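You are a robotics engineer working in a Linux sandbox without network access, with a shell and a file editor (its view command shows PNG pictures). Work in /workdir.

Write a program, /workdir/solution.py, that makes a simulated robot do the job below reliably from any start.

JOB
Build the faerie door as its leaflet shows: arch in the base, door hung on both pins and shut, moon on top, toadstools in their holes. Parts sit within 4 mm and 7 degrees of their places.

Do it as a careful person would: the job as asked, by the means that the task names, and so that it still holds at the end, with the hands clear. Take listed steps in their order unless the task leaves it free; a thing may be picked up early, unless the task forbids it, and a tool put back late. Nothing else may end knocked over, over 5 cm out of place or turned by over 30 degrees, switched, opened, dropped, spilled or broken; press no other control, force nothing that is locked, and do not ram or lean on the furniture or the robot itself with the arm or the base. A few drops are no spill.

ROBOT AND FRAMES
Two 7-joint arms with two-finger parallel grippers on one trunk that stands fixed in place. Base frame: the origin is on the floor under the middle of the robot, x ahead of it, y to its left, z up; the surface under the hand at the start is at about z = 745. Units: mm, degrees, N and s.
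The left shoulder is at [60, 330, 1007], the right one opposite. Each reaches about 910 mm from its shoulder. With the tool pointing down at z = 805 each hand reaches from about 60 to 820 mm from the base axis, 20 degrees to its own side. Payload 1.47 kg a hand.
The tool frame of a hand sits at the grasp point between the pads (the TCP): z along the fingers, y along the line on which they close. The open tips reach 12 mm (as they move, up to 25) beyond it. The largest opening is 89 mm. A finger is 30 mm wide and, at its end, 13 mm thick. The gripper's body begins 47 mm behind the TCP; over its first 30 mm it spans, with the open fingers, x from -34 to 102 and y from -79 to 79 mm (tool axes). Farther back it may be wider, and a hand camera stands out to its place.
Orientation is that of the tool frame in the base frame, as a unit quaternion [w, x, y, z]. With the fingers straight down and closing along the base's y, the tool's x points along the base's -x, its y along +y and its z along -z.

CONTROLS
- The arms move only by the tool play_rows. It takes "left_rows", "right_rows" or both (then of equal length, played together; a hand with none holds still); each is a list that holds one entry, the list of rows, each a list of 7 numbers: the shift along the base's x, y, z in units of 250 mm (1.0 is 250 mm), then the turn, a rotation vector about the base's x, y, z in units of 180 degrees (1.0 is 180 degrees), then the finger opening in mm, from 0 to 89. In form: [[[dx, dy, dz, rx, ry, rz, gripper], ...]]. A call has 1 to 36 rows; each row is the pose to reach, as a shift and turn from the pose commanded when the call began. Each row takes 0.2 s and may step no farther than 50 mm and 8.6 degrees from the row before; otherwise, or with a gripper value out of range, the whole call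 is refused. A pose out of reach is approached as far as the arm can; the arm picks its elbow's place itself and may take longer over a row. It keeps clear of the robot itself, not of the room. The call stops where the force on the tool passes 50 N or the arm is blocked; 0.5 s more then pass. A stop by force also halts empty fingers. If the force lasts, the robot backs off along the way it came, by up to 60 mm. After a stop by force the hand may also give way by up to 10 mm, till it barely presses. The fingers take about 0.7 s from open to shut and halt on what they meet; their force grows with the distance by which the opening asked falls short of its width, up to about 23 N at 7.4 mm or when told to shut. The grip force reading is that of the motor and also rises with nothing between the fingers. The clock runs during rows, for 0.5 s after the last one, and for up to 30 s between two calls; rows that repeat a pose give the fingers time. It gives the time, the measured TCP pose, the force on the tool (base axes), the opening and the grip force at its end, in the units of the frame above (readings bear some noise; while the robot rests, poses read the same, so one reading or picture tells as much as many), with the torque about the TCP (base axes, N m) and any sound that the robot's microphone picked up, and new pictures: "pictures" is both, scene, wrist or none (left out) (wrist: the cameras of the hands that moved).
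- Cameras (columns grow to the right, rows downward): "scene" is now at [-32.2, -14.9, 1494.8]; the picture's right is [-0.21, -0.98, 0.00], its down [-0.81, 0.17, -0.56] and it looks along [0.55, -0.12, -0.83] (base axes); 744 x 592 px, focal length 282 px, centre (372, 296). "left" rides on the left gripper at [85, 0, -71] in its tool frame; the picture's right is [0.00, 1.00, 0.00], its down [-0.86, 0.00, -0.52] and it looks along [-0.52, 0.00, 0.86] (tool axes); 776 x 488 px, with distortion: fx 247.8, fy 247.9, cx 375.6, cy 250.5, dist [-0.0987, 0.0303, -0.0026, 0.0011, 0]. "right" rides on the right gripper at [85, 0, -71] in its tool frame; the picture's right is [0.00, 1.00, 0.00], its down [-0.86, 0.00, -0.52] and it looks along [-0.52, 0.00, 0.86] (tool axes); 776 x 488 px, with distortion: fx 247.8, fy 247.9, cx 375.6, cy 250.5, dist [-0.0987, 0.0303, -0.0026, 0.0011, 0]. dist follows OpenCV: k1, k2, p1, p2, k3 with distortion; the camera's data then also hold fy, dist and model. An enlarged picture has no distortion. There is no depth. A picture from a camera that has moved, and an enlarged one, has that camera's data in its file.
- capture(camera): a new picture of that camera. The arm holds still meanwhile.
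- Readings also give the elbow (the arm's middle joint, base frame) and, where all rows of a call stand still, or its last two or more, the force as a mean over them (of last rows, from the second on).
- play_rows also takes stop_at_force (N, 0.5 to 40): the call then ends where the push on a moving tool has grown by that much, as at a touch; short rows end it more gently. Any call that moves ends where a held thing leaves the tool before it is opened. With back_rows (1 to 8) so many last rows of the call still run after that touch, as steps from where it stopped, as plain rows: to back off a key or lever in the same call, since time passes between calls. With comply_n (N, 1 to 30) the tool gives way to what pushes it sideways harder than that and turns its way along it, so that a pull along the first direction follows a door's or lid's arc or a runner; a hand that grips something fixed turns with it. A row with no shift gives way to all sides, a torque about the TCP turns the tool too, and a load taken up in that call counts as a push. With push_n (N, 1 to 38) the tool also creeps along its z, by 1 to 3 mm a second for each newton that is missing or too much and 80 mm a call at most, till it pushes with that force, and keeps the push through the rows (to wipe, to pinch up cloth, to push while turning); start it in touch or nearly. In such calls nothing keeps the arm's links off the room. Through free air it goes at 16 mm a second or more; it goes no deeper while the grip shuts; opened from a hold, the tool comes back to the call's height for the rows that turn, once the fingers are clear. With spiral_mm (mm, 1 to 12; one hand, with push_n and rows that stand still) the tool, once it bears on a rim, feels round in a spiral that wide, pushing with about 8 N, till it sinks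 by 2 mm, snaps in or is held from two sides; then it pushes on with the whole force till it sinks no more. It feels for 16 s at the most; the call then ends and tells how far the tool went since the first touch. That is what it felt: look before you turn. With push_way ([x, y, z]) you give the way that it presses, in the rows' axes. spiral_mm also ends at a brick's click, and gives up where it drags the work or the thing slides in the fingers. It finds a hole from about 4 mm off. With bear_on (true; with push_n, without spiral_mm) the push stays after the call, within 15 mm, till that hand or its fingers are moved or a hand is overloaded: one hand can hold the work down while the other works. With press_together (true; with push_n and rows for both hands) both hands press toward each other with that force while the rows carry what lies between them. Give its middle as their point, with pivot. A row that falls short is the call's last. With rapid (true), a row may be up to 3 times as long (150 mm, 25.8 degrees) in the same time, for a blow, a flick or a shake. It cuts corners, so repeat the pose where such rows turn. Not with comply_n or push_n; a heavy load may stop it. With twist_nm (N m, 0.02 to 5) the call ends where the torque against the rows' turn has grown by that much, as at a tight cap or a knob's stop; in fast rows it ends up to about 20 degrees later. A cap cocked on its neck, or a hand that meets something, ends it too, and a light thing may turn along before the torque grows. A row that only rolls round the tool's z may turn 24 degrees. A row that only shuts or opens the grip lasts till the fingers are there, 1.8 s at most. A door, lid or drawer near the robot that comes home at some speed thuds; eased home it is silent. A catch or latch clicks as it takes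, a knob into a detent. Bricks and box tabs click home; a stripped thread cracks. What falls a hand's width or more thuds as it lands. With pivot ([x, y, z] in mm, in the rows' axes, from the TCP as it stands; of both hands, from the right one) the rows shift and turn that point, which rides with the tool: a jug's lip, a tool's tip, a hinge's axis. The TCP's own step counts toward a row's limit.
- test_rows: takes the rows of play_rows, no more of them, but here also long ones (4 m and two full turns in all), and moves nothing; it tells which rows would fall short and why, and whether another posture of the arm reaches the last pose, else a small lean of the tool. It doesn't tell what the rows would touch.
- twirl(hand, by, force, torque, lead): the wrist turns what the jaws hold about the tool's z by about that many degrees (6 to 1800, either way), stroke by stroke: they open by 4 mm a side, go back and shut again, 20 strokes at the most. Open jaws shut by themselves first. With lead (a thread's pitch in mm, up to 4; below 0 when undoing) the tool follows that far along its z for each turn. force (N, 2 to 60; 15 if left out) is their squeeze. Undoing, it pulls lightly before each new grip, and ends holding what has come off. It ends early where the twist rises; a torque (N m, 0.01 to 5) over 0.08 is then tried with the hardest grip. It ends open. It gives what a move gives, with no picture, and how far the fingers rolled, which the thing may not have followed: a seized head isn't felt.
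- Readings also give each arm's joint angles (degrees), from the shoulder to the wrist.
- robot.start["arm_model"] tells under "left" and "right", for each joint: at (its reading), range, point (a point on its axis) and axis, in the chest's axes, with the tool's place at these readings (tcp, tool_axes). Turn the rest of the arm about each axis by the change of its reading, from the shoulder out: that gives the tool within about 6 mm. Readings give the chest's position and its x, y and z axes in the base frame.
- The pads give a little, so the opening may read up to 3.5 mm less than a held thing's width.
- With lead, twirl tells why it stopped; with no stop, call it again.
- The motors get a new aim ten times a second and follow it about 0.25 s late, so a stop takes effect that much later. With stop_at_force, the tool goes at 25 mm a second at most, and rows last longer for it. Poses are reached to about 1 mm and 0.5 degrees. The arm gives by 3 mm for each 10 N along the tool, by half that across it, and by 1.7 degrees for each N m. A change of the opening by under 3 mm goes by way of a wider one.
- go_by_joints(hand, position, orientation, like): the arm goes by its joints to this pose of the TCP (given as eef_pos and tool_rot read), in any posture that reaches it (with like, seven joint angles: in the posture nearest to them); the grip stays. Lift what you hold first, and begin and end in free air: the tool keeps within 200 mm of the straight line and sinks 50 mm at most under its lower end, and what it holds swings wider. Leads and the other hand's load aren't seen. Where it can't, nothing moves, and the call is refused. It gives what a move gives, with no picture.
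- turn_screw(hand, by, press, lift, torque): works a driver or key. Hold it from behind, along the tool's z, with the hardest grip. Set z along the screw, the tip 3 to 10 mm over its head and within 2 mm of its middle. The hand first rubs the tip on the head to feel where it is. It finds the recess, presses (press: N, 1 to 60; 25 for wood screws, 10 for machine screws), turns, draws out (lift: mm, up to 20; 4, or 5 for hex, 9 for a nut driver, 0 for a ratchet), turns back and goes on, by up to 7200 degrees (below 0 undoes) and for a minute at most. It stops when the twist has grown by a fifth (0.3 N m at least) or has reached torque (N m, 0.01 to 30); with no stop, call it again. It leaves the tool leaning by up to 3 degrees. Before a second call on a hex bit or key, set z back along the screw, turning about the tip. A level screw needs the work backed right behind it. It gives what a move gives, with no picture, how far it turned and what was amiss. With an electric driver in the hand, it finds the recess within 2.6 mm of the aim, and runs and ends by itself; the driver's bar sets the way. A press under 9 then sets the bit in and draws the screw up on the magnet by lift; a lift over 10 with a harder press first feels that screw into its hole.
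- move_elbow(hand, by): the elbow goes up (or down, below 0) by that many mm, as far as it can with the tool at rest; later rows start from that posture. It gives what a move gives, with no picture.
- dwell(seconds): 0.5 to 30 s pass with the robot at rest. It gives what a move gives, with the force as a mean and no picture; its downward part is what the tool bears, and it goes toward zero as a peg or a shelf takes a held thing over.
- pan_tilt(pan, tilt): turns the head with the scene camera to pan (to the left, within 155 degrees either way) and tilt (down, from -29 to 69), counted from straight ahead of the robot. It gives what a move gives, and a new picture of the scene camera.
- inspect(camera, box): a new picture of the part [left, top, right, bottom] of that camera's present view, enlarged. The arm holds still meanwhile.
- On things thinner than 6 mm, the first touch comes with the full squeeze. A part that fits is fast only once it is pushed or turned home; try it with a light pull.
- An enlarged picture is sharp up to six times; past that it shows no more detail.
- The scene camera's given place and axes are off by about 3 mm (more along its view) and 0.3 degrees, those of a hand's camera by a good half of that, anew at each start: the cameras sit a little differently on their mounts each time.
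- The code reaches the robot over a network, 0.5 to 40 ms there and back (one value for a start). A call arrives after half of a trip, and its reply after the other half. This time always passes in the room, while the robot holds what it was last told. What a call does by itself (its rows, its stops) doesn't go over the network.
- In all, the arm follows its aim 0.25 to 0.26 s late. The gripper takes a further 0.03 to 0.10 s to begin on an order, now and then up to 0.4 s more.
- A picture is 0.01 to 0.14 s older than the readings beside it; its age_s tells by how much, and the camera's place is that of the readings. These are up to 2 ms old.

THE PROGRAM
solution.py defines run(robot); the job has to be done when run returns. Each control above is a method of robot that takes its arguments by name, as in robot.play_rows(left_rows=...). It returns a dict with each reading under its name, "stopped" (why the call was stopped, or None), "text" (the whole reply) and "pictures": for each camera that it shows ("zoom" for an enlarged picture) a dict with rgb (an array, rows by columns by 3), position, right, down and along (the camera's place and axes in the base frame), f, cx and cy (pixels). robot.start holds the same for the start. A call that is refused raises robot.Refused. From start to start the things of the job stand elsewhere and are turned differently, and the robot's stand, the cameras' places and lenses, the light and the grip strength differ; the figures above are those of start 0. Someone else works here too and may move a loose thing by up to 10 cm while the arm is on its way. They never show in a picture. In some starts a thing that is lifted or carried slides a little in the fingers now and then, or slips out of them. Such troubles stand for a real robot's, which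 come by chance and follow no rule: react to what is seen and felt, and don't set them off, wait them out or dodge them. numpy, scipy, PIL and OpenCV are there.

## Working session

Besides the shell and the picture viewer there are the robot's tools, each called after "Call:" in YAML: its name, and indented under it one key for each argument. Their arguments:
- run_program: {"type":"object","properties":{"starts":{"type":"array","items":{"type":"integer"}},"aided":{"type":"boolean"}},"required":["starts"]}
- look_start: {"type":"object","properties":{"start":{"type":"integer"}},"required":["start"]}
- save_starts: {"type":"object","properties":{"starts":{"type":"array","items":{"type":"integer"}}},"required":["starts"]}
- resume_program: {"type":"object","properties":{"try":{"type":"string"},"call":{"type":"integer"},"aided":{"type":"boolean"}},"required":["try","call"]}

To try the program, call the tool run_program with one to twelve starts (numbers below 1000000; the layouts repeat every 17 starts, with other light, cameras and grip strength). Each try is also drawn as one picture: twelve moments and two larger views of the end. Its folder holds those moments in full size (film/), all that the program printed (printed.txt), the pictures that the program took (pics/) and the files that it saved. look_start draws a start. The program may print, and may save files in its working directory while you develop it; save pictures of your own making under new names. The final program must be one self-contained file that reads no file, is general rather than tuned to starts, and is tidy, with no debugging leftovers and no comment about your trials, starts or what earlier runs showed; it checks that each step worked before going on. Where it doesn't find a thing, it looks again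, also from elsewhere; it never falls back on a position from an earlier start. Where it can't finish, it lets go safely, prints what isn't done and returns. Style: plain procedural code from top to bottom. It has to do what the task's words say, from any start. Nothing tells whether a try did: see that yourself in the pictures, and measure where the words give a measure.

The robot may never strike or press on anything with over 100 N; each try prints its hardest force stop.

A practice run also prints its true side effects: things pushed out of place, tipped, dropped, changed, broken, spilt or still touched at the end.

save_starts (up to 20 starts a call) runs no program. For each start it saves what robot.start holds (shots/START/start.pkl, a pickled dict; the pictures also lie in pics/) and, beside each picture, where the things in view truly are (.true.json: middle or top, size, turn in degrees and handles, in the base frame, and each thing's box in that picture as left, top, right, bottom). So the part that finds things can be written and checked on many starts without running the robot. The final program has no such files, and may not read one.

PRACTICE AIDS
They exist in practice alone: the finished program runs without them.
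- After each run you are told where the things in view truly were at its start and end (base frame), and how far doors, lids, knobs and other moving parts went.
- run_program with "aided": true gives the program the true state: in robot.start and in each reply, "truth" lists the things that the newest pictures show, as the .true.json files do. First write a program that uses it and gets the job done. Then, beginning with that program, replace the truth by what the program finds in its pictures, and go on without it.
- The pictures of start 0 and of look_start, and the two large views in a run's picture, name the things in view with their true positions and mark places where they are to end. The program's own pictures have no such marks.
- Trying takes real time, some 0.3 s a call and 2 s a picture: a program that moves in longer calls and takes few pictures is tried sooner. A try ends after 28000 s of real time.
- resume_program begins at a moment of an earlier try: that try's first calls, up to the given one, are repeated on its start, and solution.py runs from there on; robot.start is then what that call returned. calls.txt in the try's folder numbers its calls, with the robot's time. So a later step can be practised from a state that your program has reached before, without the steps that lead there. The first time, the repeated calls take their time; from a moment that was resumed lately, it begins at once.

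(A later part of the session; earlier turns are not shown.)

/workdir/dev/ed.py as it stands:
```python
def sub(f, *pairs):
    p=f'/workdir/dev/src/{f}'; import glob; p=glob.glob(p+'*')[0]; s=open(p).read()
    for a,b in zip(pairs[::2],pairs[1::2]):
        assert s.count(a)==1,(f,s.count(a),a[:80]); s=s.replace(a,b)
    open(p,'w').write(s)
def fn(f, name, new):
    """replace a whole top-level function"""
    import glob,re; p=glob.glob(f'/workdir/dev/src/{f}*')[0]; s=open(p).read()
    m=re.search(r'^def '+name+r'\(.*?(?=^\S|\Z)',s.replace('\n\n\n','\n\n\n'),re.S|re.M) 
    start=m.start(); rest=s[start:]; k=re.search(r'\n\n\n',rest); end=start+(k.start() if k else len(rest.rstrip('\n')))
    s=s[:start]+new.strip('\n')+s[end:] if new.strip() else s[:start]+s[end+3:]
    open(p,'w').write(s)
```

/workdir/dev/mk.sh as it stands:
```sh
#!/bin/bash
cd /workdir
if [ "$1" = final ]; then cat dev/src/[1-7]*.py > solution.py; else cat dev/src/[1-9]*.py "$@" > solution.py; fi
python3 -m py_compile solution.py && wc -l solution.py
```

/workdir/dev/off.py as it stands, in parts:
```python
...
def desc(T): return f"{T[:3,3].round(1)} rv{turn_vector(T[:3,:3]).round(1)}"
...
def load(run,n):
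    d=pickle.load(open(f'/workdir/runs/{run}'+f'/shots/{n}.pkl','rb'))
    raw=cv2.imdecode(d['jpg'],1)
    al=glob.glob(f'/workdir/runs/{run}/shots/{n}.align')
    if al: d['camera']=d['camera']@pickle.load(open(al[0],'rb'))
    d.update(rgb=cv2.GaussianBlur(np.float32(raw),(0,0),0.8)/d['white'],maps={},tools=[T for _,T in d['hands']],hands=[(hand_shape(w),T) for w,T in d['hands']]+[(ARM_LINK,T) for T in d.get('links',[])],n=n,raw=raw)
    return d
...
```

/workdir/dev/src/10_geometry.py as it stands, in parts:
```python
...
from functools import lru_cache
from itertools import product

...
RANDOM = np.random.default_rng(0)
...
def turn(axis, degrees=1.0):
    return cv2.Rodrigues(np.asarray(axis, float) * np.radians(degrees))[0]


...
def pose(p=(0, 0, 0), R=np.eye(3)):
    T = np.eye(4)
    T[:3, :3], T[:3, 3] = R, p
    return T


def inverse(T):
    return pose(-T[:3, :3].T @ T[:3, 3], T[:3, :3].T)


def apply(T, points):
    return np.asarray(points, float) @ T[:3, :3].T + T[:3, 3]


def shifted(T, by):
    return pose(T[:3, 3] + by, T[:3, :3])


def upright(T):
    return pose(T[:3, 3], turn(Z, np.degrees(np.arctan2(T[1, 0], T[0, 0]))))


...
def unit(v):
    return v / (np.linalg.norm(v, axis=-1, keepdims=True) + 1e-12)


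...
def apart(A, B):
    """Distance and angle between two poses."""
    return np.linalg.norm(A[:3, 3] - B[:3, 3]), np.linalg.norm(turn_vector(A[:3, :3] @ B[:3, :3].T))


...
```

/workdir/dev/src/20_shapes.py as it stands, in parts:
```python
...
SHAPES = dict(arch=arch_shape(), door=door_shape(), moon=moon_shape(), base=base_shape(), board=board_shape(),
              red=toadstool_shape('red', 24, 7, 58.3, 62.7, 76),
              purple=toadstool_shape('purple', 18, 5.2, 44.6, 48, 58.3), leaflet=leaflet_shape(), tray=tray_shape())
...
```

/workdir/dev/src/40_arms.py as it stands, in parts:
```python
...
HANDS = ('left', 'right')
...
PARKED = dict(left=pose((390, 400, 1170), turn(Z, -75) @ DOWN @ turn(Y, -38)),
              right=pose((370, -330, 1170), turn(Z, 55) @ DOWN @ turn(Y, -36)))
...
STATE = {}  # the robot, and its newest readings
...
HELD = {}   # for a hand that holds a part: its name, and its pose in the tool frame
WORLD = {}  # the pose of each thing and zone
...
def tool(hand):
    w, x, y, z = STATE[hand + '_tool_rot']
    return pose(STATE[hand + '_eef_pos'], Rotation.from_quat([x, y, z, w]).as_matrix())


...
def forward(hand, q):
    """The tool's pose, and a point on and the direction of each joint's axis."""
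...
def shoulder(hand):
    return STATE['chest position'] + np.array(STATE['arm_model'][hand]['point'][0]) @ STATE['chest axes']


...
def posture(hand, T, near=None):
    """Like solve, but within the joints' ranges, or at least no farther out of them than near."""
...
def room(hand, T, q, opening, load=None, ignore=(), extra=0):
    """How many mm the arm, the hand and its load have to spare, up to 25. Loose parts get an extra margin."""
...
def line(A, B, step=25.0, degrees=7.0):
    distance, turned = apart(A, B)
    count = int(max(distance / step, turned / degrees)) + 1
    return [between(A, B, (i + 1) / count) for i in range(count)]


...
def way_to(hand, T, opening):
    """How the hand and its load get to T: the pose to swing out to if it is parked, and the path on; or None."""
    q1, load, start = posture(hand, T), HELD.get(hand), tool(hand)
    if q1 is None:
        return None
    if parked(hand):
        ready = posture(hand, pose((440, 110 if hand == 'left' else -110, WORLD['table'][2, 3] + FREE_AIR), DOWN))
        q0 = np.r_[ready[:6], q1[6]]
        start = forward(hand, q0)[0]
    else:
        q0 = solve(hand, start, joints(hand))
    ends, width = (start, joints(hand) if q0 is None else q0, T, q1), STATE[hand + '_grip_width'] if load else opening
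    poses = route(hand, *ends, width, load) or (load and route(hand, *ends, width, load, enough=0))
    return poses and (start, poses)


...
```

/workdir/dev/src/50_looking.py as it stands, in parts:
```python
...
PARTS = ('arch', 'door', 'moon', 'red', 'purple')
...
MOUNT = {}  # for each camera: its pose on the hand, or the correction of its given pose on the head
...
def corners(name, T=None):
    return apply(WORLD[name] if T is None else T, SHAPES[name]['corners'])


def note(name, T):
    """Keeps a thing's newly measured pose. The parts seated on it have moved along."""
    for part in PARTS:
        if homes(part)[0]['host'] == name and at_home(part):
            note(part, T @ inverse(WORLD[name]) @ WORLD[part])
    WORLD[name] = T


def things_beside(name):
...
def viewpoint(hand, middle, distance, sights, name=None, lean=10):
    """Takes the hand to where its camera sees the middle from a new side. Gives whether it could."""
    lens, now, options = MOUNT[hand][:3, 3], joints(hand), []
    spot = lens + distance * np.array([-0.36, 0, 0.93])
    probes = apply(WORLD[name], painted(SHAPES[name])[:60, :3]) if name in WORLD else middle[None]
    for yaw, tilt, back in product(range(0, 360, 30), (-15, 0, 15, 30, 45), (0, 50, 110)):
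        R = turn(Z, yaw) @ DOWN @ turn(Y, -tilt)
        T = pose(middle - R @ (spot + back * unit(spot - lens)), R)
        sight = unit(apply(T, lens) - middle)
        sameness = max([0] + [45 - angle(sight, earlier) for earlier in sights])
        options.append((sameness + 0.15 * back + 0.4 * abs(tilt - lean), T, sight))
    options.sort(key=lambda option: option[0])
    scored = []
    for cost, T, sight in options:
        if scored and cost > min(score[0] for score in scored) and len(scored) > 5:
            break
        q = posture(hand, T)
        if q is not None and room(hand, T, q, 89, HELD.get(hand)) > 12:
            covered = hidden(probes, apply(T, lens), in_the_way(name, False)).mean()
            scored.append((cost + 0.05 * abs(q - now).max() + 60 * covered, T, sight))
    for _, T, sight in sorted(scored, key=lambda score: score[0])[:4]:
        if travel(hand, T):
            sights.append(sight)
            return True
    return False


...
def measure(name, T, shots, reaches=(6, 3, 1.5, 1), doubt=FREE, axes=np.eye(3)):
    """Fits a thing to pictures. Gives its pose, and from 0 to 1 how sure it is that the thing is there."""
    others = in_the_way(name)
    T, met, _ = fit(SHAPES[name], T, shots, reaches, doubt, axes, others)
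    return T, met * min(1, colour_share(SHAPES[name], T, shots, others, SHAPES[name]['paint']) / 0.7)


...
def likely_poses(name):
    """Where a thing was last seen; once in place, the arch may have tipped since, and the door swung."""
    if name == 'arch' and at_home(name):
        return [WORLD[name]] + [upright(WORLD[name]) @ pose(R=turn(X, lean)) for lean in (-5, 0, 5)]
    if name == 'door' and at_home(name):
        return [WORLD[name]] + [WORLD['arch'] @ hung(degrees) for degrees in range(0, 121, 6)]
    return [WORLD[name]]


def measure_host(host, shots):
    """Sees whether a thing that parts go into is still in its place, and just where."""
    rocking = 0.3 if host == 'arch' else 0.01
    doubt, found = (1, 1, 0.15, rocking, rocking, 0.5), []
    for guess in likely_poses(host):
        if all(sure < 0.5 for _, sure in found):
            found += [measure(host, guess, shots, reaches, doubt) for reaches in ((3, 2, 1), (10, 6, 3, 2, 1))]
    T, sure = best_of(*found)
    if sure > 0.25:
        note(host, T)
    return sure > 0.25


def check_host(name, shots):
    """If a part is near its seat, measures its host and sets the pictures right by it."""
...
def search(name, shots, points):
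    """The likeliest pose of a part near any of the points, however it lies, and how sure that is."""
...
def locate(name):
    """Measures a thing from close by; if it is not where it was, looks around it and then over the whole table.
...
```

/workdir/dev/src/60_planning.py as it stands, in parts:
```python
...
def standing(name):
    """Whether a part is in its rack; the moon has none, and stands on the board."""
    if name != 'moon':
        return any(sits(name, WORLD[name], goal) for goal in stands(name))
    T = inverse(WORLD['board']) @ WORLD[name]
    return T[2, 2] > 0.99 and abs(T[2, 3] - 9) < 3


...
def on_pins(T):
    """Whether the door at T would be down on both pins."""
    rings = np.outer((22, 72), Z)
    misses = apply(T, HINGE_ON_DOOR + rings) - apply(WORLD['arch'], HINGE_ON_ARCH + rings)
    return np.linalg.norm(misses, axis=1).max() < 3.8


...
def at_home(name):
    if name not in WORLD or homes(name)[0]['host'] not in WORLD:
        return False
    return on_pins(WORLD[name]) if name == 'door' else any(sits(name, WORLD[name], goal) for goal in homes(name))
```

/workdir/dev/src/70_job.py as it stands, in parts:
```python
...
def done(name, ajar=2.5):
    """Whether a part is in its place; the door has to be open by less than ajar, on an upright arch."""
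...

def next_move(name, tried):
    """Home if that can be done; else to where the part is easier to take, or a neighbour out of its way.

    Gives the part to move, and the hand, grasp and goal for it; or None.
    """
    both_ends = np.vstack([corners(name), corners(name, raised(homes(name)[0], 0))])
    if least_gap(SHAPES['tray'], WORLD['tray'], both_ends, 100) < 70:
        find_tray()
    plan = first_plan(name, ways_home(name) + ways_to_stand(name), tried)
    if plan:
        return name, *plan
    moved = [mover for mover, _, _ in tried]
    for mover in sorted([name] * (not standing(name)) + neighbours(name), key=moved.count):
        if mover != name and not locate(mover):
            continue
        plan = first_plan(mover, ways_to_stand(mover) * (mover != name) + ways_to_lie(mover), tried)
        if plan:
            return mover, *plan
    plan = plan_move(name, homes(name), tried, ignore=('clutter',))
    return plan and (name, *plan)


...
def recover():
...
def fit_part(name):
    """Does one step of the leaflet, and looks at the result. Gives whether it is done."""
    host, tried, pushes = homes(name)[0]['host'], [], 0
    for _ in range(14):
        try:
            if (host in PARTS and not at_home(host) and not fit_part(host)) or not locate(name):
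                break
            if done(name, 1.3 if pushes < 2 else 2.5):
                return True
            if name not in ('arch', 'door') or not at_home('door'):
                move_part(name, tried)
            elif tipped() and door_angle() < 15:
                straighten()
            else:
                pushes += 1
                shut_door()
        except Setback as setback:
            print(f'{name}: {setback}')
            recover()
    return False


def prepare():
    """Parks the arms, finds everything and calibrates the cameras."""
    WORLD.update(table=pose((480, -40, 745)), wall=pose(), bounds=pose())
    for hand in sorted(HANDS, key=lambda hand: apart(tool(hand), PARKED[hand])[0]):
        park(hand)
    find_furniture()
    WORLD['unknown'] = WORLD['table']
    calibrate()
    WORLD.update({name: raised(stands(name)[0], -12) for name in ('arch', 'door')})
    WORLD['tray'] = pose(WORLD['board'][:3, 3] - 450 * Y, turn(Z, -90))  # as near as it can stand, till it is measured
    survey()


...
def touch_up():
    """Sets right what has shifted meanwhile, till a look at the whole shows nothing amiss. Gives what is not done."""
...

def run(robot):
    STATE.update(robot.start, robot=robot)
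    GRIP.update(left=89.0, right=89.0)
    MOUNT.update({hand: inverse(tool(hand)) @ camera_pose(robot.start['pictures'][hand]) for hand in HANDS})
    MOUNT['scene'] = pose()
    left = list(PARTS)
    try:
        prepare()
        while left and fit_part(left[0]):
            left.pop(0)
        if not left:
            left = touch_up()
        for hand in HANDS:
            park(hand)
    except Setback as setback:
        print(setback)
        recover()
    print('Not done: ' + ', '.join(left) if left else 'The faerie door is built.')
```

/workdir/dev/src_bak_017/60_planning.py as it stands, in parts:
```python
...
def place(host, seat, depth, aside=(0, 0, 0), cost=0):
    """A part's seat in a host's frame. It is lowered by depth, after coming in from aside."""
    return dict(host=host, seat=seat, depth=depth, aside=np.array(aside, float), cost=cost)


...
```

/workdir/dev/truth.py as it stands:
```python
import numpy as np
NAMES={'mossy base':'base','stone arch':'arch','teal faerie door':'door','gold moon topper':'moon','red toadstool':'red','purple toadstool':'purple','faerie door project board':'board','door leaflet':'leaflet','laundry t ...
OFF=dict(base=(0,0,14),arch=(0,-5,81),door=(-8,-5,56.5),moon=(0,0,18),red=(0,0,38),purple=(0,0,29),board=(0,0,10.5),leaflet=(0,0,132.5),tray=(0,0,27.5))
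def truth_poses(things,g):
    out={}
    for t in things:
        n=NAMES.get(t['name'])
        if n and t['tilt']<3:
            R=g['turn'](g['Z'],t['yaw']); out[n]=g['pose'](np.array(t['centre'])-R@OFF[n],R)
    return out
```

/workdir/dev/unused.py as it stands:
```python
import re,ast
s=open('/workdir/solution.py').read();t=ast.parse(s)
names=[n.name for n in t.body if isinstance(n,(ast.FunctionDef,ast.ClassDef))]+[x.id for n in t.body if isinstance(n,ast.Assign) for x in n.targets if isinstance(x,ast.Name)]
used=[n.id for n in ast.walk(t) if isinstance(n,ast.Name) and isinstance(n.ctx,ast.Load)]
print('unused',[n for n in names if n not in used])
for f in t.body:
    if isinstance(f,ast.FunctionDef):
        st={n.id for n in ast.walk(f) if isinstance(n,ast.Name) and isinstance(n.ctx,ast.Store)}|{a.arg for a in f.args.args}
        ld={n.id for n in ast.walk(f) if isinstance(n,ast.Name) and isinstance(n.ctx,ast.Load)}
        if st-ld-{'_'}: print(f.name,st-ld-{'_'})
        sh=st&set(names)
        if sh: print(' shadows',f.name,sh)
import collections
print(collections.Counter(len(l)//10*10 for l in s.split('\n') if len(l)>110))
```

```bash
cd /workdir; cat dev/plantest.py | head -50; cat dev/exp_drop.py | head -40; for f in runs/0[2-5]*_start*/log.txt; do grep -q "left the fingers" $f && echo -n "$(basename $(dirname $f)) "; done; echo; sed -n '/^def zone/,$p' dev/src/20_shapes.py; sed -n '84,122p' dev/src/20_shapes.py
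```

```text
"""offline planner test: python3 dev/plantest.py layouts..."""
import sys,glob,pickle,json,time
sys.path.insert(0,'/workdir/dev')
exec(''.join(open(f).read() for f in sorted(glob.glob('/workdir/dev/src/[1-7]*.py'))))
from truth import *
np.set_printoptions(suppress=True,precision=1,linewidth=170)
def setup(s):
    st=pickle.load(open(f'/workdir/shots/{s}/start.pkl','rb'));STATE.update(st)
    th=sum([json.load(open(f'/workdir/shots/{s}/pics/000_{c}.true.json'))['things'] for c in ('scene','left','right')],[])
    WORLD.clear();WORLD.update(truth_poses(th,globals()));set_board(WORLD['board']);WORLD.update(wall=pose(),bounds=pose())
    for h in HANDS:
        T=PARKED[h];x,y,z,w=Rotation.from_matrix(T[:3,:3]).as_quat()
        STATE[h+'_eef_pos']=T[:3,3];STATE[h+'_tool_rot']=[w,x,y,z];STATE[h+'_joint angles']=posture(h,T)
def why(hand,T,opening,load=None,ignore=()):
    q=posture(hand,T)
    if q is None: return 'no posture'
    return q.round(),{n:round(room(hand,T,q,opening,load,ignore=[m for m in WORLD if m!=n]),1) for n in ['none']+list(WORLD) if n not in ignore and room(hand,T,q,opening,load,ignore=[m for m in WORLD if m!=n])<10}
if __name__=='__main__':
  for s in map(int,sys.argv[1:]):
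    setup(s);out=[]
    for n in PARTS:
        if n not in WORLD: out.append(n+' ?');continue
        t=time.time();p=choose_move(n,[])
        out.append(f"{n}:{p and (p[0][0],p[1]['kind'],round(p[1]['cost']),p[2]['host'])} {time.time()-t:.0f}s".replace("'",'').replace(' ',''))
        g=p[2] if p and p[2]['host']!='board' else homes(n)[0]
        WORLD[n]=raised(g,-g['depth']) if n!='door' else WORLD['arch']@hung(0)
    print(s,*out,flush=True)


# ======== practice: let go of some parts once in mid-carry
_DROP = set(_DROPS)
_follow = follow
def follow(hand, poses, opening=None):
    import sys
    if hand in HELD and HELD[hand][0] in _DROP and sys._getframe(1).f_code.co_name == 'travel':
        name = HELD[hand][0]; _DROP.discard(name)
        rng = np.random.default_rng(int(abs(STATE['robot'].start['left_eef_pos'][0]) * 10) + len(name) + _SEED)
        k = max(1, int(len(poses) * rng.uniform(0, 0.95)))
        play(hand, poses[:k]); _log('DROP', name, k, len(poses), _d(tool(hand) @ HELD[hand][1])); HELD.pop(hand)
        play(hand, [tool(hand)] * 2 + poses[k:k + 3], min(89, STATE[hand + '_grip_width'] + 8))
        raise Setback(f'the {name} was let go')
    return _follow(hand, poses, opening)
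_fit_part = fit_part
def fit_part(name):
    ok = _fit_part(name)
    if name == _LAST or not ok: raise RuntimeError(f'practice over {name} {ok}')
    return ok
021_start19 021_start28 024_start19 024_start29 025_start48 026_start64 027_start67 027_start70 027_start71 028_start28 030_start78 030_start84 031_start100 031_start85 031_start87 031_start90 032_start104 032_start105 032_start106 032_start94 037_start120 037_start126 037_start129 038_start11 039_start11 040_start11 041_start133 043_start151 044_start156 044_start160 050_start1 052_start169 052_start177 
    return dict(shape, edges=shape['edges'][shape['edges'][:, 15] == shape['paint']])


SHAPES = dict(arch=arch_shape(), door=door_shape(), moon=moon_shape(), base=base_shape(), board=board_shape(),
              red=toadstool_shape('red', 24, 7, 58.3, 62.7, 76),
              purple=toadstool_shape('purple', 18, 5.2, 44.6, 48, 58.3), leaflet=leaflet_shape(), tray=tray_shape())
ARM_LINK = make_shape([lathe(0, 0, [(65, -50), (65, 400)], 'plain', 8)], step=500, skin_step=200)

# Room to keep out of. The table, the clutter to the left of the board and the space over things not yet found are
# placed by the board, and the wall by the tray; the bounds (the far left, the robot's stands) are in the base frame.
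ZONES = dict(table=[block((-900, 900), (-900, 900), (-300, 0))], unknown=[block((-330, 330), (-600, 600), (0, 190))],
             clutter=[block((-300, 300), (325, 900), (0, 55))], wall=[block((-500, 1500), (-900, -540), (0, 2000))],
             bounds=[block((-500, 1500), (540, 900), (0, 2000))]
             + [lathe(x, y, [(r, 0), (r, top)], 'plain', 8)
                for x, y, r, top in ((60, 330, 85, 1070), (60, -330, 85, 1070), (-20, 0, 70, 1600))])
SHAPES.update({name: make_shape(solids, step=500, skin_step=200) for name, solids in ZONES.items()})


def fingertip(opening):
    """How far the fingertips reach beyond the TCP; they swing on links."""
    return np.sqrt(55 ** 2 - (opening / 2 - 9) ** 2) - 30.3


@lru_cache(maxsize=None)
def hand_shape(opening):
    """Fingers, links, body, wrist and camera, in the tool frame."""
    tip, solids = fingertip(opening), []
    for side in (-1, 1):
        y = side * (opening / 2 + np.array([0, 6, 13, 16, 31]))
        pad = [(-16, tip - 40), (16, tip - 40), (16, tip - 2.5), (13.5, tip), (-13.5, tip), (-16, tip - 2.5)]
        solids += [slab(pad, y[[0, 1]], 'plain'), block((-10, 10), y[[1, 2]], (tip - 40, tip - 7)),
                   solid([(x, v, tip + z) for x in (-15, 15) for v, z in
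                          ((y[0], -40), (y[3], -40), (y[4], -60), (y[4], -68), (y[0], -68))])]
    solids += [block((-32, 34), (-54, 54), (-150, -47)), block((-9, 9), (-86, 86), (-100, -43)),
               block((-60, -32), (-20, 20), (-150, -78)), lathe(0, 0, [(48, -250), (48, -150)], 'plain', 8),
               slab([(70, -74), (98, -61), (108, -88), (34, -140), (34, -110)], (-15, 15), 'plain')]
    return make_shape(solids, step=6, skin_step=14)
```

```bash
cd /workdir; cat > /tmp/slips.py <<'E'
import re,glob,os,numpy as np
for f in sorted(glob.glob('/workdir/runs/0[2-5]*_start*/log.txt')):
    L=open(f).read().split('\n'); d=os.path.dirname(f)
    calls={int(l.split()[0]):float(l.split()[1]) for l in open(d+'/calls.txt') if l[0].isdigit()}
    for i,l in enumerate(L):
        m=re.search(r'!! (\w+) the (\w+) left the fingers',l)
        if not m: continue
        name=m[2]; c=int(l.split()[0])
        prev=[x for x in L[:i] if ' play ' in x][-1]; nxt=[x for x in L[i:] if ' play ' in x][:1]
        P=lambda s: np.array(list(map(float,re.search(r'<([-\d.]+),([-\d.]+),([-\d.]+)',s).groups())))
        land=None
        for x in L[i:]:
            mm=re.search(r'measure '+name+r' .*?(<.*?>) sure ([\d.]+)',x)
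            if mm and float(mm[2])>0.45: land=P(mm[1]);break
        thud='thud' in L[i-1]
        a=P(prev);b=P(nxt[0]) if nxt else a
        print(os.path.basename(d),m[1],name,'dt',round(calls.get(c,0)-calls.get(c-1,0),1),'from',a.round(),'at',b[:2].round(),'thud' if thud else '    ','land',None if land is None else land.round(),'' if land is None else round(np.linalg.norm((land-b)[:2])))
E
python3 /tmp/slips.py
```

```text
021_start19 put door dt 2.0 from [436. -45. 884.] at [ 440. -124.]      land [439. -43. 755.] 81
021_start28 put door dt 2.7 from [381. 217. 882.] at [389. 192.]      land [380. 218. 754.] 27
024_start29 put arch dt 4.3 from [600.  11. 921.] at [ 554. -205.]      land [ 570. -128.  754.] 79
025_start48 put moon dt 6.5 from [248. -81. 809.] at [ 415. -113.] thud land [440. -84. 762.] 38
026_start64 put moon dt 4.3 from [621.  97. 806.] at [562. -14.]      land [576.   7. 754.] 25
027_start67 put moon dt 5.9 from [ 345. -329.  809.] at [ 484. -124.] thud land [ 478. -170.  761.] 46
027_start67 put purple dt 3.6 from [ 237. -280.  825.] at [ 348. -149.]      land [ 322. -292.  749.] 145
027_start70 put red dt 3.4 from [ 316. -290.  847.] at [ 385. -324.]      land [ 428. -504.  751.] 185
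027_start71 take purple dt 2.8 from [311.  36. 810.] at [312.  38.]      land [314.  39. 754.] 3
028_start28 put door dt 2.2 from [381. 216. 882.] at [384. 209.]      land [380. 216. 768.] 8
028_start28 put door dt 5.0 from [427. 214. 810.] at [391.  32.]      land [386.  79. 776.] 47
030_start78 put moon dt 3.8 from [440. -49. 815.] at [470. -91.]      land [467. -71. 762.] 20
030_start84 put door dt 2.7 from [375. 102. 883.] at [413.  72.]      land [411.  96. 754.] 24
031_start100 put red dt 9.5 from [628. 143. 805.] at [502.  59.]      land [493. 110. 774.] 51
031_start100 put red dt 3.3 from [426. 113. 810.] at [407.  81.]      land [430. 109. 828.] 37
031_start85 put moon dt 8.2 from [ 492. -106.  816.] at [ 471. -221.]      land [ 461. -186.  763.] 37
031_start87 put moon dt 8.5 from [594. -31. 816.] at [ 560. -162.] thud land [ 577. -143.  762.] 25
031_start90 put door dt 2.6 from [386.  82. 884.] at [386.  82.]      land [387.  82. 755.] 0
032_start104 put purple dt 9.7 from [ 639. -205.  805.] at [ 623. -218.] thud land [ 649. -145.  750.] 77
032_start105 put arch dt 2.9 from [492.  98. 922.] at [492.  98.]      land [493.  98. 755.] 1
032_start106 put arch dt 4.2 from [538. 184. 921.] at [540. 160.]      land [537. 175. 766.] 15
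032_start94 put moon dt 7.6 from [343.  48. 807.] at [461.  12.] thud land [468.  -3. 763.] 16
037_start120 put red dt 2.9 from [327. 128. 848.] at [327. 125.]      land [348.  27. 828.] 100
037_start126 put purple dt 8.9 from [ 377. -122.  835.] at [ 505. -136.]      land [524. -52. 758.] 86
037_start129 put moon dt 4.1 from [443. -48. 815.] at [470. -85.]      land [444. -64. 761.] 34
038_start11 lower purple dt 0.8 from [510.   8. 820.] at [511.   7.]      land [541.  10. 839.] 30
038_start11 put purple dt 0.8 from [510.   8. 820.] at [511.   7.]      land [541.  10. 839.] 30
039_start11 put arch dt 6.1 from [489. 212. 921.] at [493. 129.]      land [492. 155. 762.] 26
040_start11 put arch dt 2.9 from [490. 212. 921.] at [491. 211.]      land [488. 217. 766.] 7
041_start133 put moon dt 4.7 from [253. -70. 808.] at [323. -36.]      land [307. -46. 756.] 19
041_start133 put_down moon dt 4.7 from [253. -70. 808.] at [323. -36.]      land [307. -46. 756.] 19
043_start151 put red dt 7.9 from [598. 149. 803.] at [484.  86.]      land [495.  25. 760.] 62
043_start151 put_down red dt 7.9 from [598. 149. 803.] at [484.  86.]      land [495.  25. 760.] 62
044_start156 put moon dt 9.9 from [234. -71. 806.] at [ 379. -132.] thud land [ 370. -148.  761.] 19
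044_start156 put moon dt 4.1 from [ 370. -176.  810.] at [ 369. -202.]      land [ 367. -128.  761.] 74
044_start156 put purple dt 7.4 from [357. -10. 808.] at [365. -18.]      land [409. -58. 755.] 60
044_start160 put moon dt 7.8 from [347. 111. 807.] at [445.  36.]      land [404.  58. 762.] 46
044_start160 take moon dt 2.0 from [382.  86. 782.] at [368. 101.]      land [404.  59. 762.] 56
050_start1 put purple dt 8.2 from [ 434. -266.  825.] at [ 434. -268.] thud land [ 427. -264.  802.] 8
052_start169 put purple dt 6.8 from [ 235. -282.  826.] at [ 280. -179.] thud land None 
052_start177 put red dt 2.7 from [478.  57. 847.] at [478.  57.] thud land None 
```

```bash
cd /workdir; cat > dev/carries.py <<'E'
"""offline: replay the carries of logged runs. python3 dev/carries.py 'glob' part,part"""
import sys,re,os,glob,pickle,time
sys.path.insert(0,'/workdir/dev')
SRC=os.environ.get('SRC','src')
exec(''.join(open(f).read() for f in sorted(glob.glob(f'/workdir/dev/{SRC}/[1-7]*.py'))))
np.set_printoptions(suppress=True,precision=1,linewidth=170)
def parse(l):
    x,y,z,yaw,a,b,c=map(float,re.search(r'<([-\d.]+),([-\d.]+),([-\d.]+) yaw([-\d.]+) z\(([-\d.]+),([-\d.]+),([-\d.]+)\)',l).groups())
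    c=np.sign(c)*np.sqrt(max(1-a*a-b*b,1e-4)); zz=np.array([a,b,c]); xx=turn(Z,yaw)@X; xx=unit(xx-Z*(xx@zz)/c)
    return pose((x,y,z),np.array([xx,np.cross(zz,xx),zz]).T)
def put_state(h,T,q,w):
    x,y,z,s=Rotation.from_matrix(T[:3,:3]).as_quat()
    STATE[h+'_eef_pos']=T[:3,3];STATE[h+'_tool_rot']=[s,x,y,z];STATE[h+'_joint angles']=q;STATE[h+'_grip_width']=w
def cases(pat,parts):
    for d in sorted(glob.glob('/workdir/runs/'+pat)):
        if not os.path.exists(d+'/log.txt'): continue
        L=open(d+'/log.txt').read().split('\n'); s=int(d.split('start')[1])
        for i,l in enumerate(L):
            m=re.search(r'  put (left|right) goal\((\w+)',l)
            if not m or ' hold ' not in L[i+1] or ' play ' not in L[i+2]: continue
            name,n=re.search(r'hold (\w+) #(\d+)',L[i+1]).groups()
            if name not in parts: continue
            try: p=pickle.load(open(f'{d}/shots/{n}.pkl','rb'))
            except Exception: continue
            STATE.update(pickle.load(open(f'/workdir/shots/{s%17}/start.pkl','rb')))
            WORLD.clear();WORLD.update(p['world']);HELD.clear();HELD.update(p['held']);hand=m[1]
            if hand not in HELD: continue
            q=np.array(re.search(r'q \[([^\]]*)\]',[x for x in L[:i] if f' play {hand[0]} ' in x][-1])[1].split(),float)
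            for h,(w,T) in zip(HANDS,p['hands']): put_state(h,T,q if h==hand else posture(h,PARKED[h]),w)
            yield os.path.basename(d),name,hand,m[2],parse(L[i+2])
def describe(hand,poses):
    name,G=HELD[hand];P=[tool(hand)]+poses
    low=np.array([corners(name,T@G)[:,2].min()-WORLD['table'][2,3] for T in P]);p=np.array([(T@G)[:3,3] for T in P])
    ds=np.array([max(apart(a,b)[0],apart(a,b)[1]*25/40) for a,b in zip(P,P[1:])])
    return low.max(),((low[1:]+low[:-1])/2*ds).sum()/ds.sum(),ds.sum(),(p[:,0]-WORLD['board'][0,3]).min()-min(p[0,0],p[-1,0])+WORLD['board'][0,3]
if __name__=='__main__':
    rows=[]
    for run,name,hand,host,end in cases(sys.argv[1],sys.argv[2].split(',')):
        t=time.time();way=way_to(hand,end,0);t=time.time()-t
        r=describe(hand,way[1]) if way else (np.nan,)*4
        rows.append((*r,t))
        if len(sys.argv)>3: print(run,name,hand,host,np.round(r),round(t,1),flush=True)
    rows=np.array(rows);print(len(rows),'none',np.isnan(rows[:,0]).sum(),'max h, mean h, length, to edge, time');print(np.nanmean(rows,0));print(np.nanpercentile(rows,[10,50,75,90,100],axis=0))
E
python3 dev/carries.py '0[45][42]_start*' red,purple v
```

```text
044_start155 red right base [168. 109. 329.   0.] 0.2
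044_start155 purple right base [170. 122. 428.   0.] 0.6
044_start156 red right board [ 71.  52. 123.   0.] 0.2
044_start156 red right board [ 98.  71. 265.   0.] 0.3
044_start156 red right base [123.  83. 233.   0.] 0.2
044_start156 purple right base [350. 201. 785.   0.] 0.9
044_start157 red right base [122.  77. 292.   0.] 0.3
044_start157 purple right base [ 88.  58. 237.   0.] 0.2
044_start158 red right base [168. 100. 548.   0.] 0.6
044_start158 purple right base [ 90.  63. 187. -14.] 0.2
044_start159 red right board [ 55.  42. 293.   0.] 0.3
044_start159 red right base [169. 110. 431.   0.] 0.8
044_start159 purple right base [ 88.  58. 278.   0.] 0.2
044_start160 red right base [217. 130. 413.   0.] 0.3
044_start160 purple right base [278. 161. 584.   0.] 0.6
044_start161 purple right board [ 54.  46. 138.   0.] 0.2
044_start161 red right base [346. 194. 746.   0.] 0.7
044_start161 purple right base [167. 113. 340.   0.] 0.4
044_start162 red right base [217. 129. 537.   0.] 0.5
044_start162 purple right base [123.  77. 300.   0.] 0.2
044_start163 red right base [170. 108. 518.   0.] 0.5
044_start163 purple right base [ 89.  63. 161.   0.] 0.2
044_start165 red right base [124.  79. 232.   0.] 0.3
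044_start165 purple right base [ 59.  46. 235.   0.] 0.0
044_start166 red right base [ 88.  62. 198.   0.] 0.2
044_start166 purple right base [349. 194. 713.   0.] 0.7
052_start168 red right base [ 88.  66. 354.   0.] 0.3
052_start168 purple left base [218. 131. 579.  -5.] 0.4
052_start169 red right base [ 88.  62. 180.   0.] 0.2
052_start170 red right base [347. 203. 709.   0.] 0.5
052_start170 purple right base [168. 103. 475.   0.] 0.3
052_start171 red right base [123.  80. 363.  -2.] 0.3
052_start171 purple right base [169. 126. 470.   0.] 0.5
052_start172 red right base [ 87.  71. 207.   0.] 0.2
052_start172 purple right base [167. 118. 374.   0.] 0.4
052_start173 red right base [ 88.  72. 222.   0.] 0.2
052_start173 purple right base [278. 164. 652.   0.] 0.4
052_start175 red right base [168. 107. 568.   0.] 0.7
052_start175 purple right base [193. 125. 385.   0.] 0.5
052_start176 red right board [ 86.  65. 368.   0.] 0.6
052_start176 red right base [170. 111. 430.   0.] 0.8
052_start176 purple right base [ 88.  58. 276.   0.] 0.2
052_start178 red right base [347. 194. 745.   0.] 0.8
052_start178 purple right base [ 88.  68. 298. -15.] 0.2
44 none 0 max h, mean h, length, to edge, time
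[159.2 101.7 390.9  -0.8   0.4]
[[ 86.4  57.9 190.    0.    0.2]
 [145.1  91.5 358.7   0.    0.3]
 [176.1 125.3 523.1   0.    0.5]
 [326.1 184.9 692.2   0.    0.7]
 [349.5 203.4 784.6   0.    0.9]]
```

```bash
cd /workdir; sed -n 1,30p dev/src/10_geometry.py; cat > /tmp/e.py <<'E'
exec(open('/workdir/dev/ed.py').read())
fn('40','route','''
def walk(trip, poses, q, wanted):
    """Tries out poses for a (hand, opening, load) trip.

    Gives the last one as a stop, with its posture and room to spare; or None where there is less room than wanted.
    """
    hand, opening, load = trip
    for T in poses:
        before, q = q, posture(hand, T, q)
        if q is None or abs(q - before).max() > 30:
            return None
        spare = room(hand, T, q, opening, load)
        if spare < wanted(T):
            return None
    return dict(T=T, q=q, spare=spare)


def tops(trip, foot, enough):
    """A stop, and the stops that the hand can rise to from it."""
    found = [dict(foot, cost=0)]
    for inward in (0, 0.5):
        way, top = Z + inward * unit((shoulder(trip[0]) - foot['T'][:3, 3]) * (1, 1, 0)), foot
        for rise in (30, 65, 110, 160, 220, 290):
            poses = line(top['T'], shifted(foot['T'], rise * way))
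            top = walk(trip, poses, top['q'], lambda T: min(foot['spare'] - 1.5, enough))
            if top is None or top['T'][2, 3] > 1200:
                break
            found.append(dict(top, cost=rise * (1 + inward)))
    return found


def across(trip, a, b):
    """The straight way between two stops, or None if it is too narrow."""
    def wanted(T):
        return min([16] + [stop['spare'] - 1.5 + 0.15 * np.linalg.norm((T - stop['T'])[:3, 3]) for stop in (a, b)])
    count = int(max(apart(a['T'], b['T'])[0] / 25, abs(b['q'] - a['q']).sum() / 7)) + 1
    qs = np.linspace(a['q'], b['q'], count + 1)[1:]
    points = np.linspace(a['T'][:3, 3], b['T'][:3, 3], count + 1)[1:]
    poses = [pose(p, forward(trip[0], q)[0][:3, :3]) for p, q in zip(points[:-1], qs)] + [b['T']]
    likely = all(walk(trip, [poses[i]], qs[i], wanted) for i in {count // 2, count // 4, 3 * count // 4})
    return poses if likely and walk(trip, poses, a['q'], wanted) else None


def path_over(trip, first, last, enough=6):
    """A low path with enough room to spare between two stops: up, across and down. None if there is none."""
    direct = min(first['spare'], last['spare']) > 6 and across(trip, first, last)
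    if direct:
        return direct
    pairs = product(tops(trip, first, enough), tops(trip, last, enough))
    for a, b in sorted(pairs, key=lambda pair: sum(top['cost'] - 12 * min(top['spare'], 16) for top in pair)):
        poses = across(trip, a, b)
        if poses:
            return line(first['T'], a['T'], 18) + [a['T']] + poses + [b['T']] + line(b['T'], last['T'], 14)
    return None


def path_around(trip, first, last):
    """A path round things that keeps the load low and away from the table's edges. None if there is none."""
    hand, opening, (name, hold) = trip

    def underside(T):
        points = apply(T @ hold, SHAPES[name]['corners']) - WORLD['board'][:3, 3]
        return np.r_[points[:, :2].mean(axis=0), points[:, 2].min()]

    starts, ends = tops(trip, first, 6), tops(trip, last, 6)
    stops = [dict(stop, turned=0) for stop in starts] + [dict(stop, turned=1) for stop in ends]
    for turned in (0, 0.5, 1):
        q = first['q'] + turned * (last['q'] - first['q'])
        T = forward(hand, q)[0]
        shifts = list(product(range(-150, 301, 50), range(-350, 351, 50), (42, 62, 105))) - underside(T)
        stops += [dict(T=shifted(T, shift), q=q, turned=turned) for shift in shifts]
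    spots, turns = np.array([underside(stop['T']) for stop in stops]), np.array([stop['turned'] for stop in stops])
    risks = (20 + spots[:, 2]) * (1 + (((spots[:, :2] - (60, 0)) / (170, 300)) ** 2).sum(axis=1))
    turning, goal = 0.5 * apart(first['T'], last['T'])[1], len(starts)

    def costs(i):
        return (np.linalg.norm(spots - spots[i], axis=1) + turning * abs(turns - turns[i])) * (risks + risks[i]) / 2

    rest = costs(goal)
    queue, paths = sorted((cost + rest[i], cost, i, -1) for i, cost in enumerate(costs(0)[:goal])), {}
    while queue and len(paths) < 400:
        _, cost, i, before = heappop(queue)
        stop = stops[i]
        if 'spare' not in stop:
            q = posture(hand, stop['T'], stop['q'])
            spare = -1 if q is None else room(hand, stop['T'], q, opening, (name, hold))
            stop.update(q=q, spare=spare if spare >= 16 else -1)
        if i in paths or stop['spare'] < 0:
            continue
        poses = line(first['T'], stop['T'], 18) if before < 0 else across(trip, stops[before], stop)
        if poses:
            paths[i], onward = paths.get(before, []) + poses, cost + costs(i)
            if goal <= i < goal + len(ends):
                return paths[i] + line(stop['T'], last['T'], 14)
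            for near in np.flatnonzero(np.linalg.norm(spots - spots[i], axis=1) < 90):
                heappush(queue, (onward[near] + rest[near], onward[near], near, i))
    return None


def route(hand, start, q0, end, q1, opening, load=None, way=path_over, **options):
    first, last = (dict(T=T, q=q, spare=room(hand, T, q, opening, load)) for T, q in ((start, q0), (end, q1)))
    return way((hand, opening, load), first, last, **options)
''')
sub('40','''    poses = route(hand, *ends, width, load) or (load and route(hand, *ends, width, load, enough=0))
''','''    rolls = load and 'round' in SHAPES[load[0]]  # it would roll far after a fall
    poses = ((rolls and route(hand, *ends, width, load, path_around)) or route(hand, *ends, width, load)
             or (load and route(hand, *ends, width, load, enough=0)))
''')
sub('10','from itertools import','from heapq import heappop, heappush\nfrom itertools import')
E
python3 /tmp/e.py; dev/mk.sh; python3 dev/carries.py '0[45][42]_start*' red,purple v
```

```text
"""Builds the faerie door: arch, door, moon, toadstools, in the leaflet's order.

Every part has a shape model. Parts are found by colour, measured by fitting the model's
edges to pictures, and measured again in the hand just before they are lowered into place.
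Poses are 4 x 4 matrices in the base frame; lengths are in mm and angles in degrees.
"""
from functools import lru_cache
from itertools import product

import cv2
import numpy as np
from scipy.spatial import ConvexHull
from scipy.spatial.transform import Rotation

X, Y, Z = np.eye(3)
RANDOM = np.random.default_rng(0)


# ---------------------------------------------------------------- poses

def turn(axis, degrees=1.0):
    return cv2.Rodrigues(np.asarray(axis, float) * np.radians(degrees))[0]


def turn_vector(R):
    return Rotation.from_matrix(R).as_rotvec(degrees=True)


def pose(p=(0, 0, 0), R=np.eye(3)):
    T = np.eye(4)
2188 solution.py
044_start155 red right base [ 62.  53. 233.   0.] 0.9
044_start155 purple right base [ 62.  56. 254.   0.] 0.6
044_start156 red right board [42. 40. 86. -2.] 0.2
044_start156 red right board [ 68.  51. 276.  -7.] 1.0
044_start156 red right base [ 62.  48. 169.   0.] 0.3
044_start156 purple right base [ 62.  51. 513.   0.] 4.2
044_start157 red right base [ 62.  47. 224.   0.] 0.5
044_start157 purple right base [ 58.  43. 230.   0.] 0.5
044_start158 red right base [ 62.  47. 616.   0.] 1.0
044_start158 purple right base [ 62.  47. 144. -10.] 0.3
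044_start159 red right board [ 42.  39. 296.   0.] 0.5
044_start159 red right base [ 62.  49. 337. -15.] 0.7
044_start159 purple right base [ 62.  47. 266.   0.] 0.5
044_start160 red right base [ 62.  46. 288.   0.] 1.2
044_start160 purple right base [ 88.  53. 397.   0.] 1.7
044_start161 purple right board [105.  64. 212.   0.] 0.8
044_start161 red right base [105.  68. 430.   0.] 3.8
044_start161 purple right base [ 62.  49. 207.  -5.] 0.6
044_start162 red right base [ 62.  46. 477.   0.] 3.0
044_start162 purple right base [ 58.  44. 237.   0.] 0.3
044_start163 red right base [105.  67. 420.   0.] 2.9
044_start163 purple right base [ 62.  52. 129.   0.] 0.3
044_start165 red right base [ 59.  43. 174.   0.] 0.4
044_start165 purple right base [ 62.  46. 275.   0.] 0.3
044_start166 red right base [ 62.  51. 166.   0.] 0.3
044_start166 purple right base [ 59.  42. 485.   0.] 1.9
052_start168 red right base [ 62.  48. 331.   0.] 0.4
052_start168 purple left base [ 62.  45. 444.   0.] 0.9
052_start169 red right base [ 62.  48. 152.   0.] 0.3
052_start170 red right base [ 62.  45. 547.   0.] 4.1
052_start170 purple right base [105.  72. 428. -23.] 6.7
052_start171 red right base [ 62.  54. 305. -34.] 1.3
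052_start171 purple right base [105.  90. 344. -20.] 2.8
052_start172 red right base [ 62.  48. 190.   0.] 0.4
052_start172 purple right base [ 62.  48. 210.   0.] 0.4
052_start173 red right base [ 62.  51. 179.   0.] 0.4
052_start173 purple right base [ 62.  45. 444.   0.] 0.7
052_start175 red right base [ 62.  47. 665.   0.] 1.5
052_start175 purple right base [ 62.  52. 239. -13.] 0.6
052_start176 red right board [ 42.  38. 299.   0.] 0.7
052_start176 red right base [ 62.  53. 331. -16.] 0.6
052_start176 purple right base [ 62.  47. 265.   0.] 0.5
052_start178 red right base [105.  68. 430.   0.] 3.5
052_start178 purple right base [105.  69. 320. -14.] 0.7
44 none 0 max h, mean h, length, to edge, time
[ 67.9  51.3 310.5  -3.6   1.3]
[[ 58.3  43.1 166.7 -14.7   0.3]
 [ 62.   48.1 282.    0.    0.7]
 [ 62.   52.7 422.    0.    1.3]
 [105.   67.9 482.4   0.    3.4]
 [105.   89.6 665.3   0.    6.7]]
```

```bash
cd /workdir; cat > /tmp/e.py <<'E'
exec(open('/workdir/dev/ed.py').read())
sub('50','for lean in (-5, 0, 5)]','for lean in (0, 2, 4, 5.5, -2, -4, -5.5)]',
 '''        if all(sure < 0.5 for _, sure in found):
''','''        if all(sure < 0.6 for _, sure in found):
''',
 '''            scored.append((cost + 0.05 * abs(q - now).max() + 60 * covered, T, sight))
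''','''            stretched = max(0, 48 - q[3])  # a straight arm does not follow a path well
            scored.append((cost + 0.05 * abs(q - now).max() + 60 * covered + 2 * stretched, T, sight))
''',
 '''        options.append((sameness + 0.15 * back + 0.4 * abs(tilt - lean), T, sight))
''','''        options.append((sameness + 0.15 * back + 0.4 * abs(tilt - lean) + RANDOM.uniform(0, 3), T, sight))
''',
 '''                note(name, T)
                if len(shots) > 1 and np.linalg.norm((corners(name) - corners(name, before)).mean(axis=0)) < 25:
                    return True
                if loose:
                    continue
''','''                note(name, T)
                if name in PARTS and not loose and not at_home(name):
                    continue  # it seems to have left its seat, which takes a second look to believe
                if len(shots) > 1 and np.linalg.norm((corners(name) - corners(name, before)).mean(axis=0)) < 25:
                    return True
                if loose:
                    continue
''')
sub('70','''            if (host in PARTS and not at_home(host) and not fit_part(host)) or not locate(name):
                break
''','''            if (not host_ready(name) and not fit_part(host)) or not locate(name):
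                break
''','''def next_move(name, tried):''','''def host_ready(name):
    """Whether what a part goes onto is in place. With the door off it, the arch also has to be upright."""
    if name == 'door' and name in WORLD and standing(name):
        return done('arch')
    return name not in ('door', 'moon') or at_home('arch')


def next_move(name, tried):''')
E
python3 /tmp/e.py; cat > /tmp/t4.py <<'E'
import sys,re,os
exec(open('/workdir/dev/off.py').read())
exec(''.join(open(f).read() for f in sorted(glob.glob('/workdir/dev/src/[4567]*.py'))))
run='052_start174'
def raw(n):
    d=load(run,n); d['camera']=pickle.load(open(f'/workdir/runs/{run}/shots/{n}.pkl','rb'))['camera']; return d
for ns in ((45,),(46,),(47,),(45,46)):
    s=[raw(n) for n in ns]; WORLD.clear(); WORLD.update(raw(45)['world'])
    t=time.time();check_host('door',s)
    print(ns,desc(inverse(WORLD['base'])@WORLD['arch']),round(time.time()-t,1))
    print('    door',[(desc(inverse(WORLD['arch'])@T),round(q,2),on_pins(T)) for T,q in [measure('door',WORLD['door'],s)]])
E
python3 /tmp/t4.py; grep -h "measure arch" runs/04[134]_start*/log.txt runs/052*/log.txt | grep -oE "sure [0-9.]+" | awk '{print int($2*10)}' | sort | uniq -c
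```

```text
(45,) [-1.1 31.8 13.7] rv[ 2.4 -0.   0.1] 0.3
    door [('[-27.4 -59.2  16.4] rv[ -0.3   0.1 -70. ]', 0.51, np.True_)]
(46,) [-1.1 33.  13.6] rv[2.2 0.1 0.1] 0.4
    door [('[-27.8 -58.9  18.8] rv[ -0.    0.6 -70. ]', 0.63, np.True_)]
(47,) [-1.2 31.9 13.7] rv[ 2.3 -0.1  0. ] 0.3
    door [('[-29.  -54.5  22.2] rv[  1.1   2.5 -70.2]', 0.82, np.False_)]
(45, 46) [-1.4 32.  13.7] rv[2.5 0.1 0.1] 0.7
    door [('[-27.9 -58.3  18. ] rv[ -0.2   0.5 -69.9]', 0.58, np.True_)]
     14 0
     15 1
     19 2
     13 3
     26 4
     55 5
    237 6
    389 7
    138 8
      2 9
```

```bash
cd /workdir; cat > /tmp/e.py <<'E'
exec(open('/workdir/dev/ed.py').read())
sub('70','''    WORLD.update(table=pose((480, -40, 745)), wall=pose(), bounds=pose())
    for hand in sorted(''','''    for hand in sorted(''',
'''    MOUNT['scene'] = pose()
    left = list(PARTS)
    try:
        prepare()
''','''    MOUNT['scene'] = pose()
    WORLD.update(table=pose((480, -40, 745)), wall=pose(), bounds=pose())
    left = list(PARTS)
    try:
        persist(prepare)
''','''            left = touch_up()
''','''            left = persist(touch_up)
''','''def run(robot):''','''def persist(step):
    """Does a step; after a setback it starts it afresh, twice at the most."""
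    for _ in range(2):
        try:
            return step()
        except Setback as setback:
            print(setback)
            recover()
    return step()


def run(robot):''')
E
python3 /tmp/e.py; dev/mk.sh; awk 'length>120' dev/src/[1-7]*; python3 dev/unused.py; grep -n "route" dev/src/*.py dev/exp_*.py | cut -c1-160; rm -rf runs/0[0-3]*_start*/pics; du -sh runs
```

```text
2209 solution.py
unused []
 shadows match_edges {'across'}
 shadows misfits {'across'}
Counter({110: 90, 120: 6, 160: 4, 140: 1, 150: 1, 230: 1, 220: 1, 200: 1, 350: 1})
dev/src/40_arms.py:243:def route(hand, start, q0, end, q1, opening, load=None, way=path_over, **options):
dev/src/40_arms.py:325:    poses = ((rolls and route(hand, *ends, width, load, path_around)) or route(hand, *ends, width, load)
dev/src/40_arms.py:326:             or (load and route(hand, *ends, width, load, enough=0)))
dev/src/60_planning.py:209:    path = q0 is not None and q1 is not None and route(hand, start, q0, end, q1, grasp['width'], load)
dev/src/60_planning.py:217:    takes, puts, routes = {}, {}, 0
dev/src/60_planning.py:221:        if costs[row, column] > most or len(takes) + len(puts) > 2000 or routes > 12:
dev/src/60_planning.py:228:            routes += 1
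dev/src/90_dev.py:38:_route = route
dev/src/90_dev.py:39:def route(*a, **k):
dev/src/90_dev.py:40:    t = _time.time(); r = _route(*a, **k)
dev/src/90_dev.py:41:    if r is None or _time.time() - t > 1.5: _log('route', _d(a[1]), _d(a[3]), r and len(r), f'{_time.time()-t:.1f}s')
12G	runs
```

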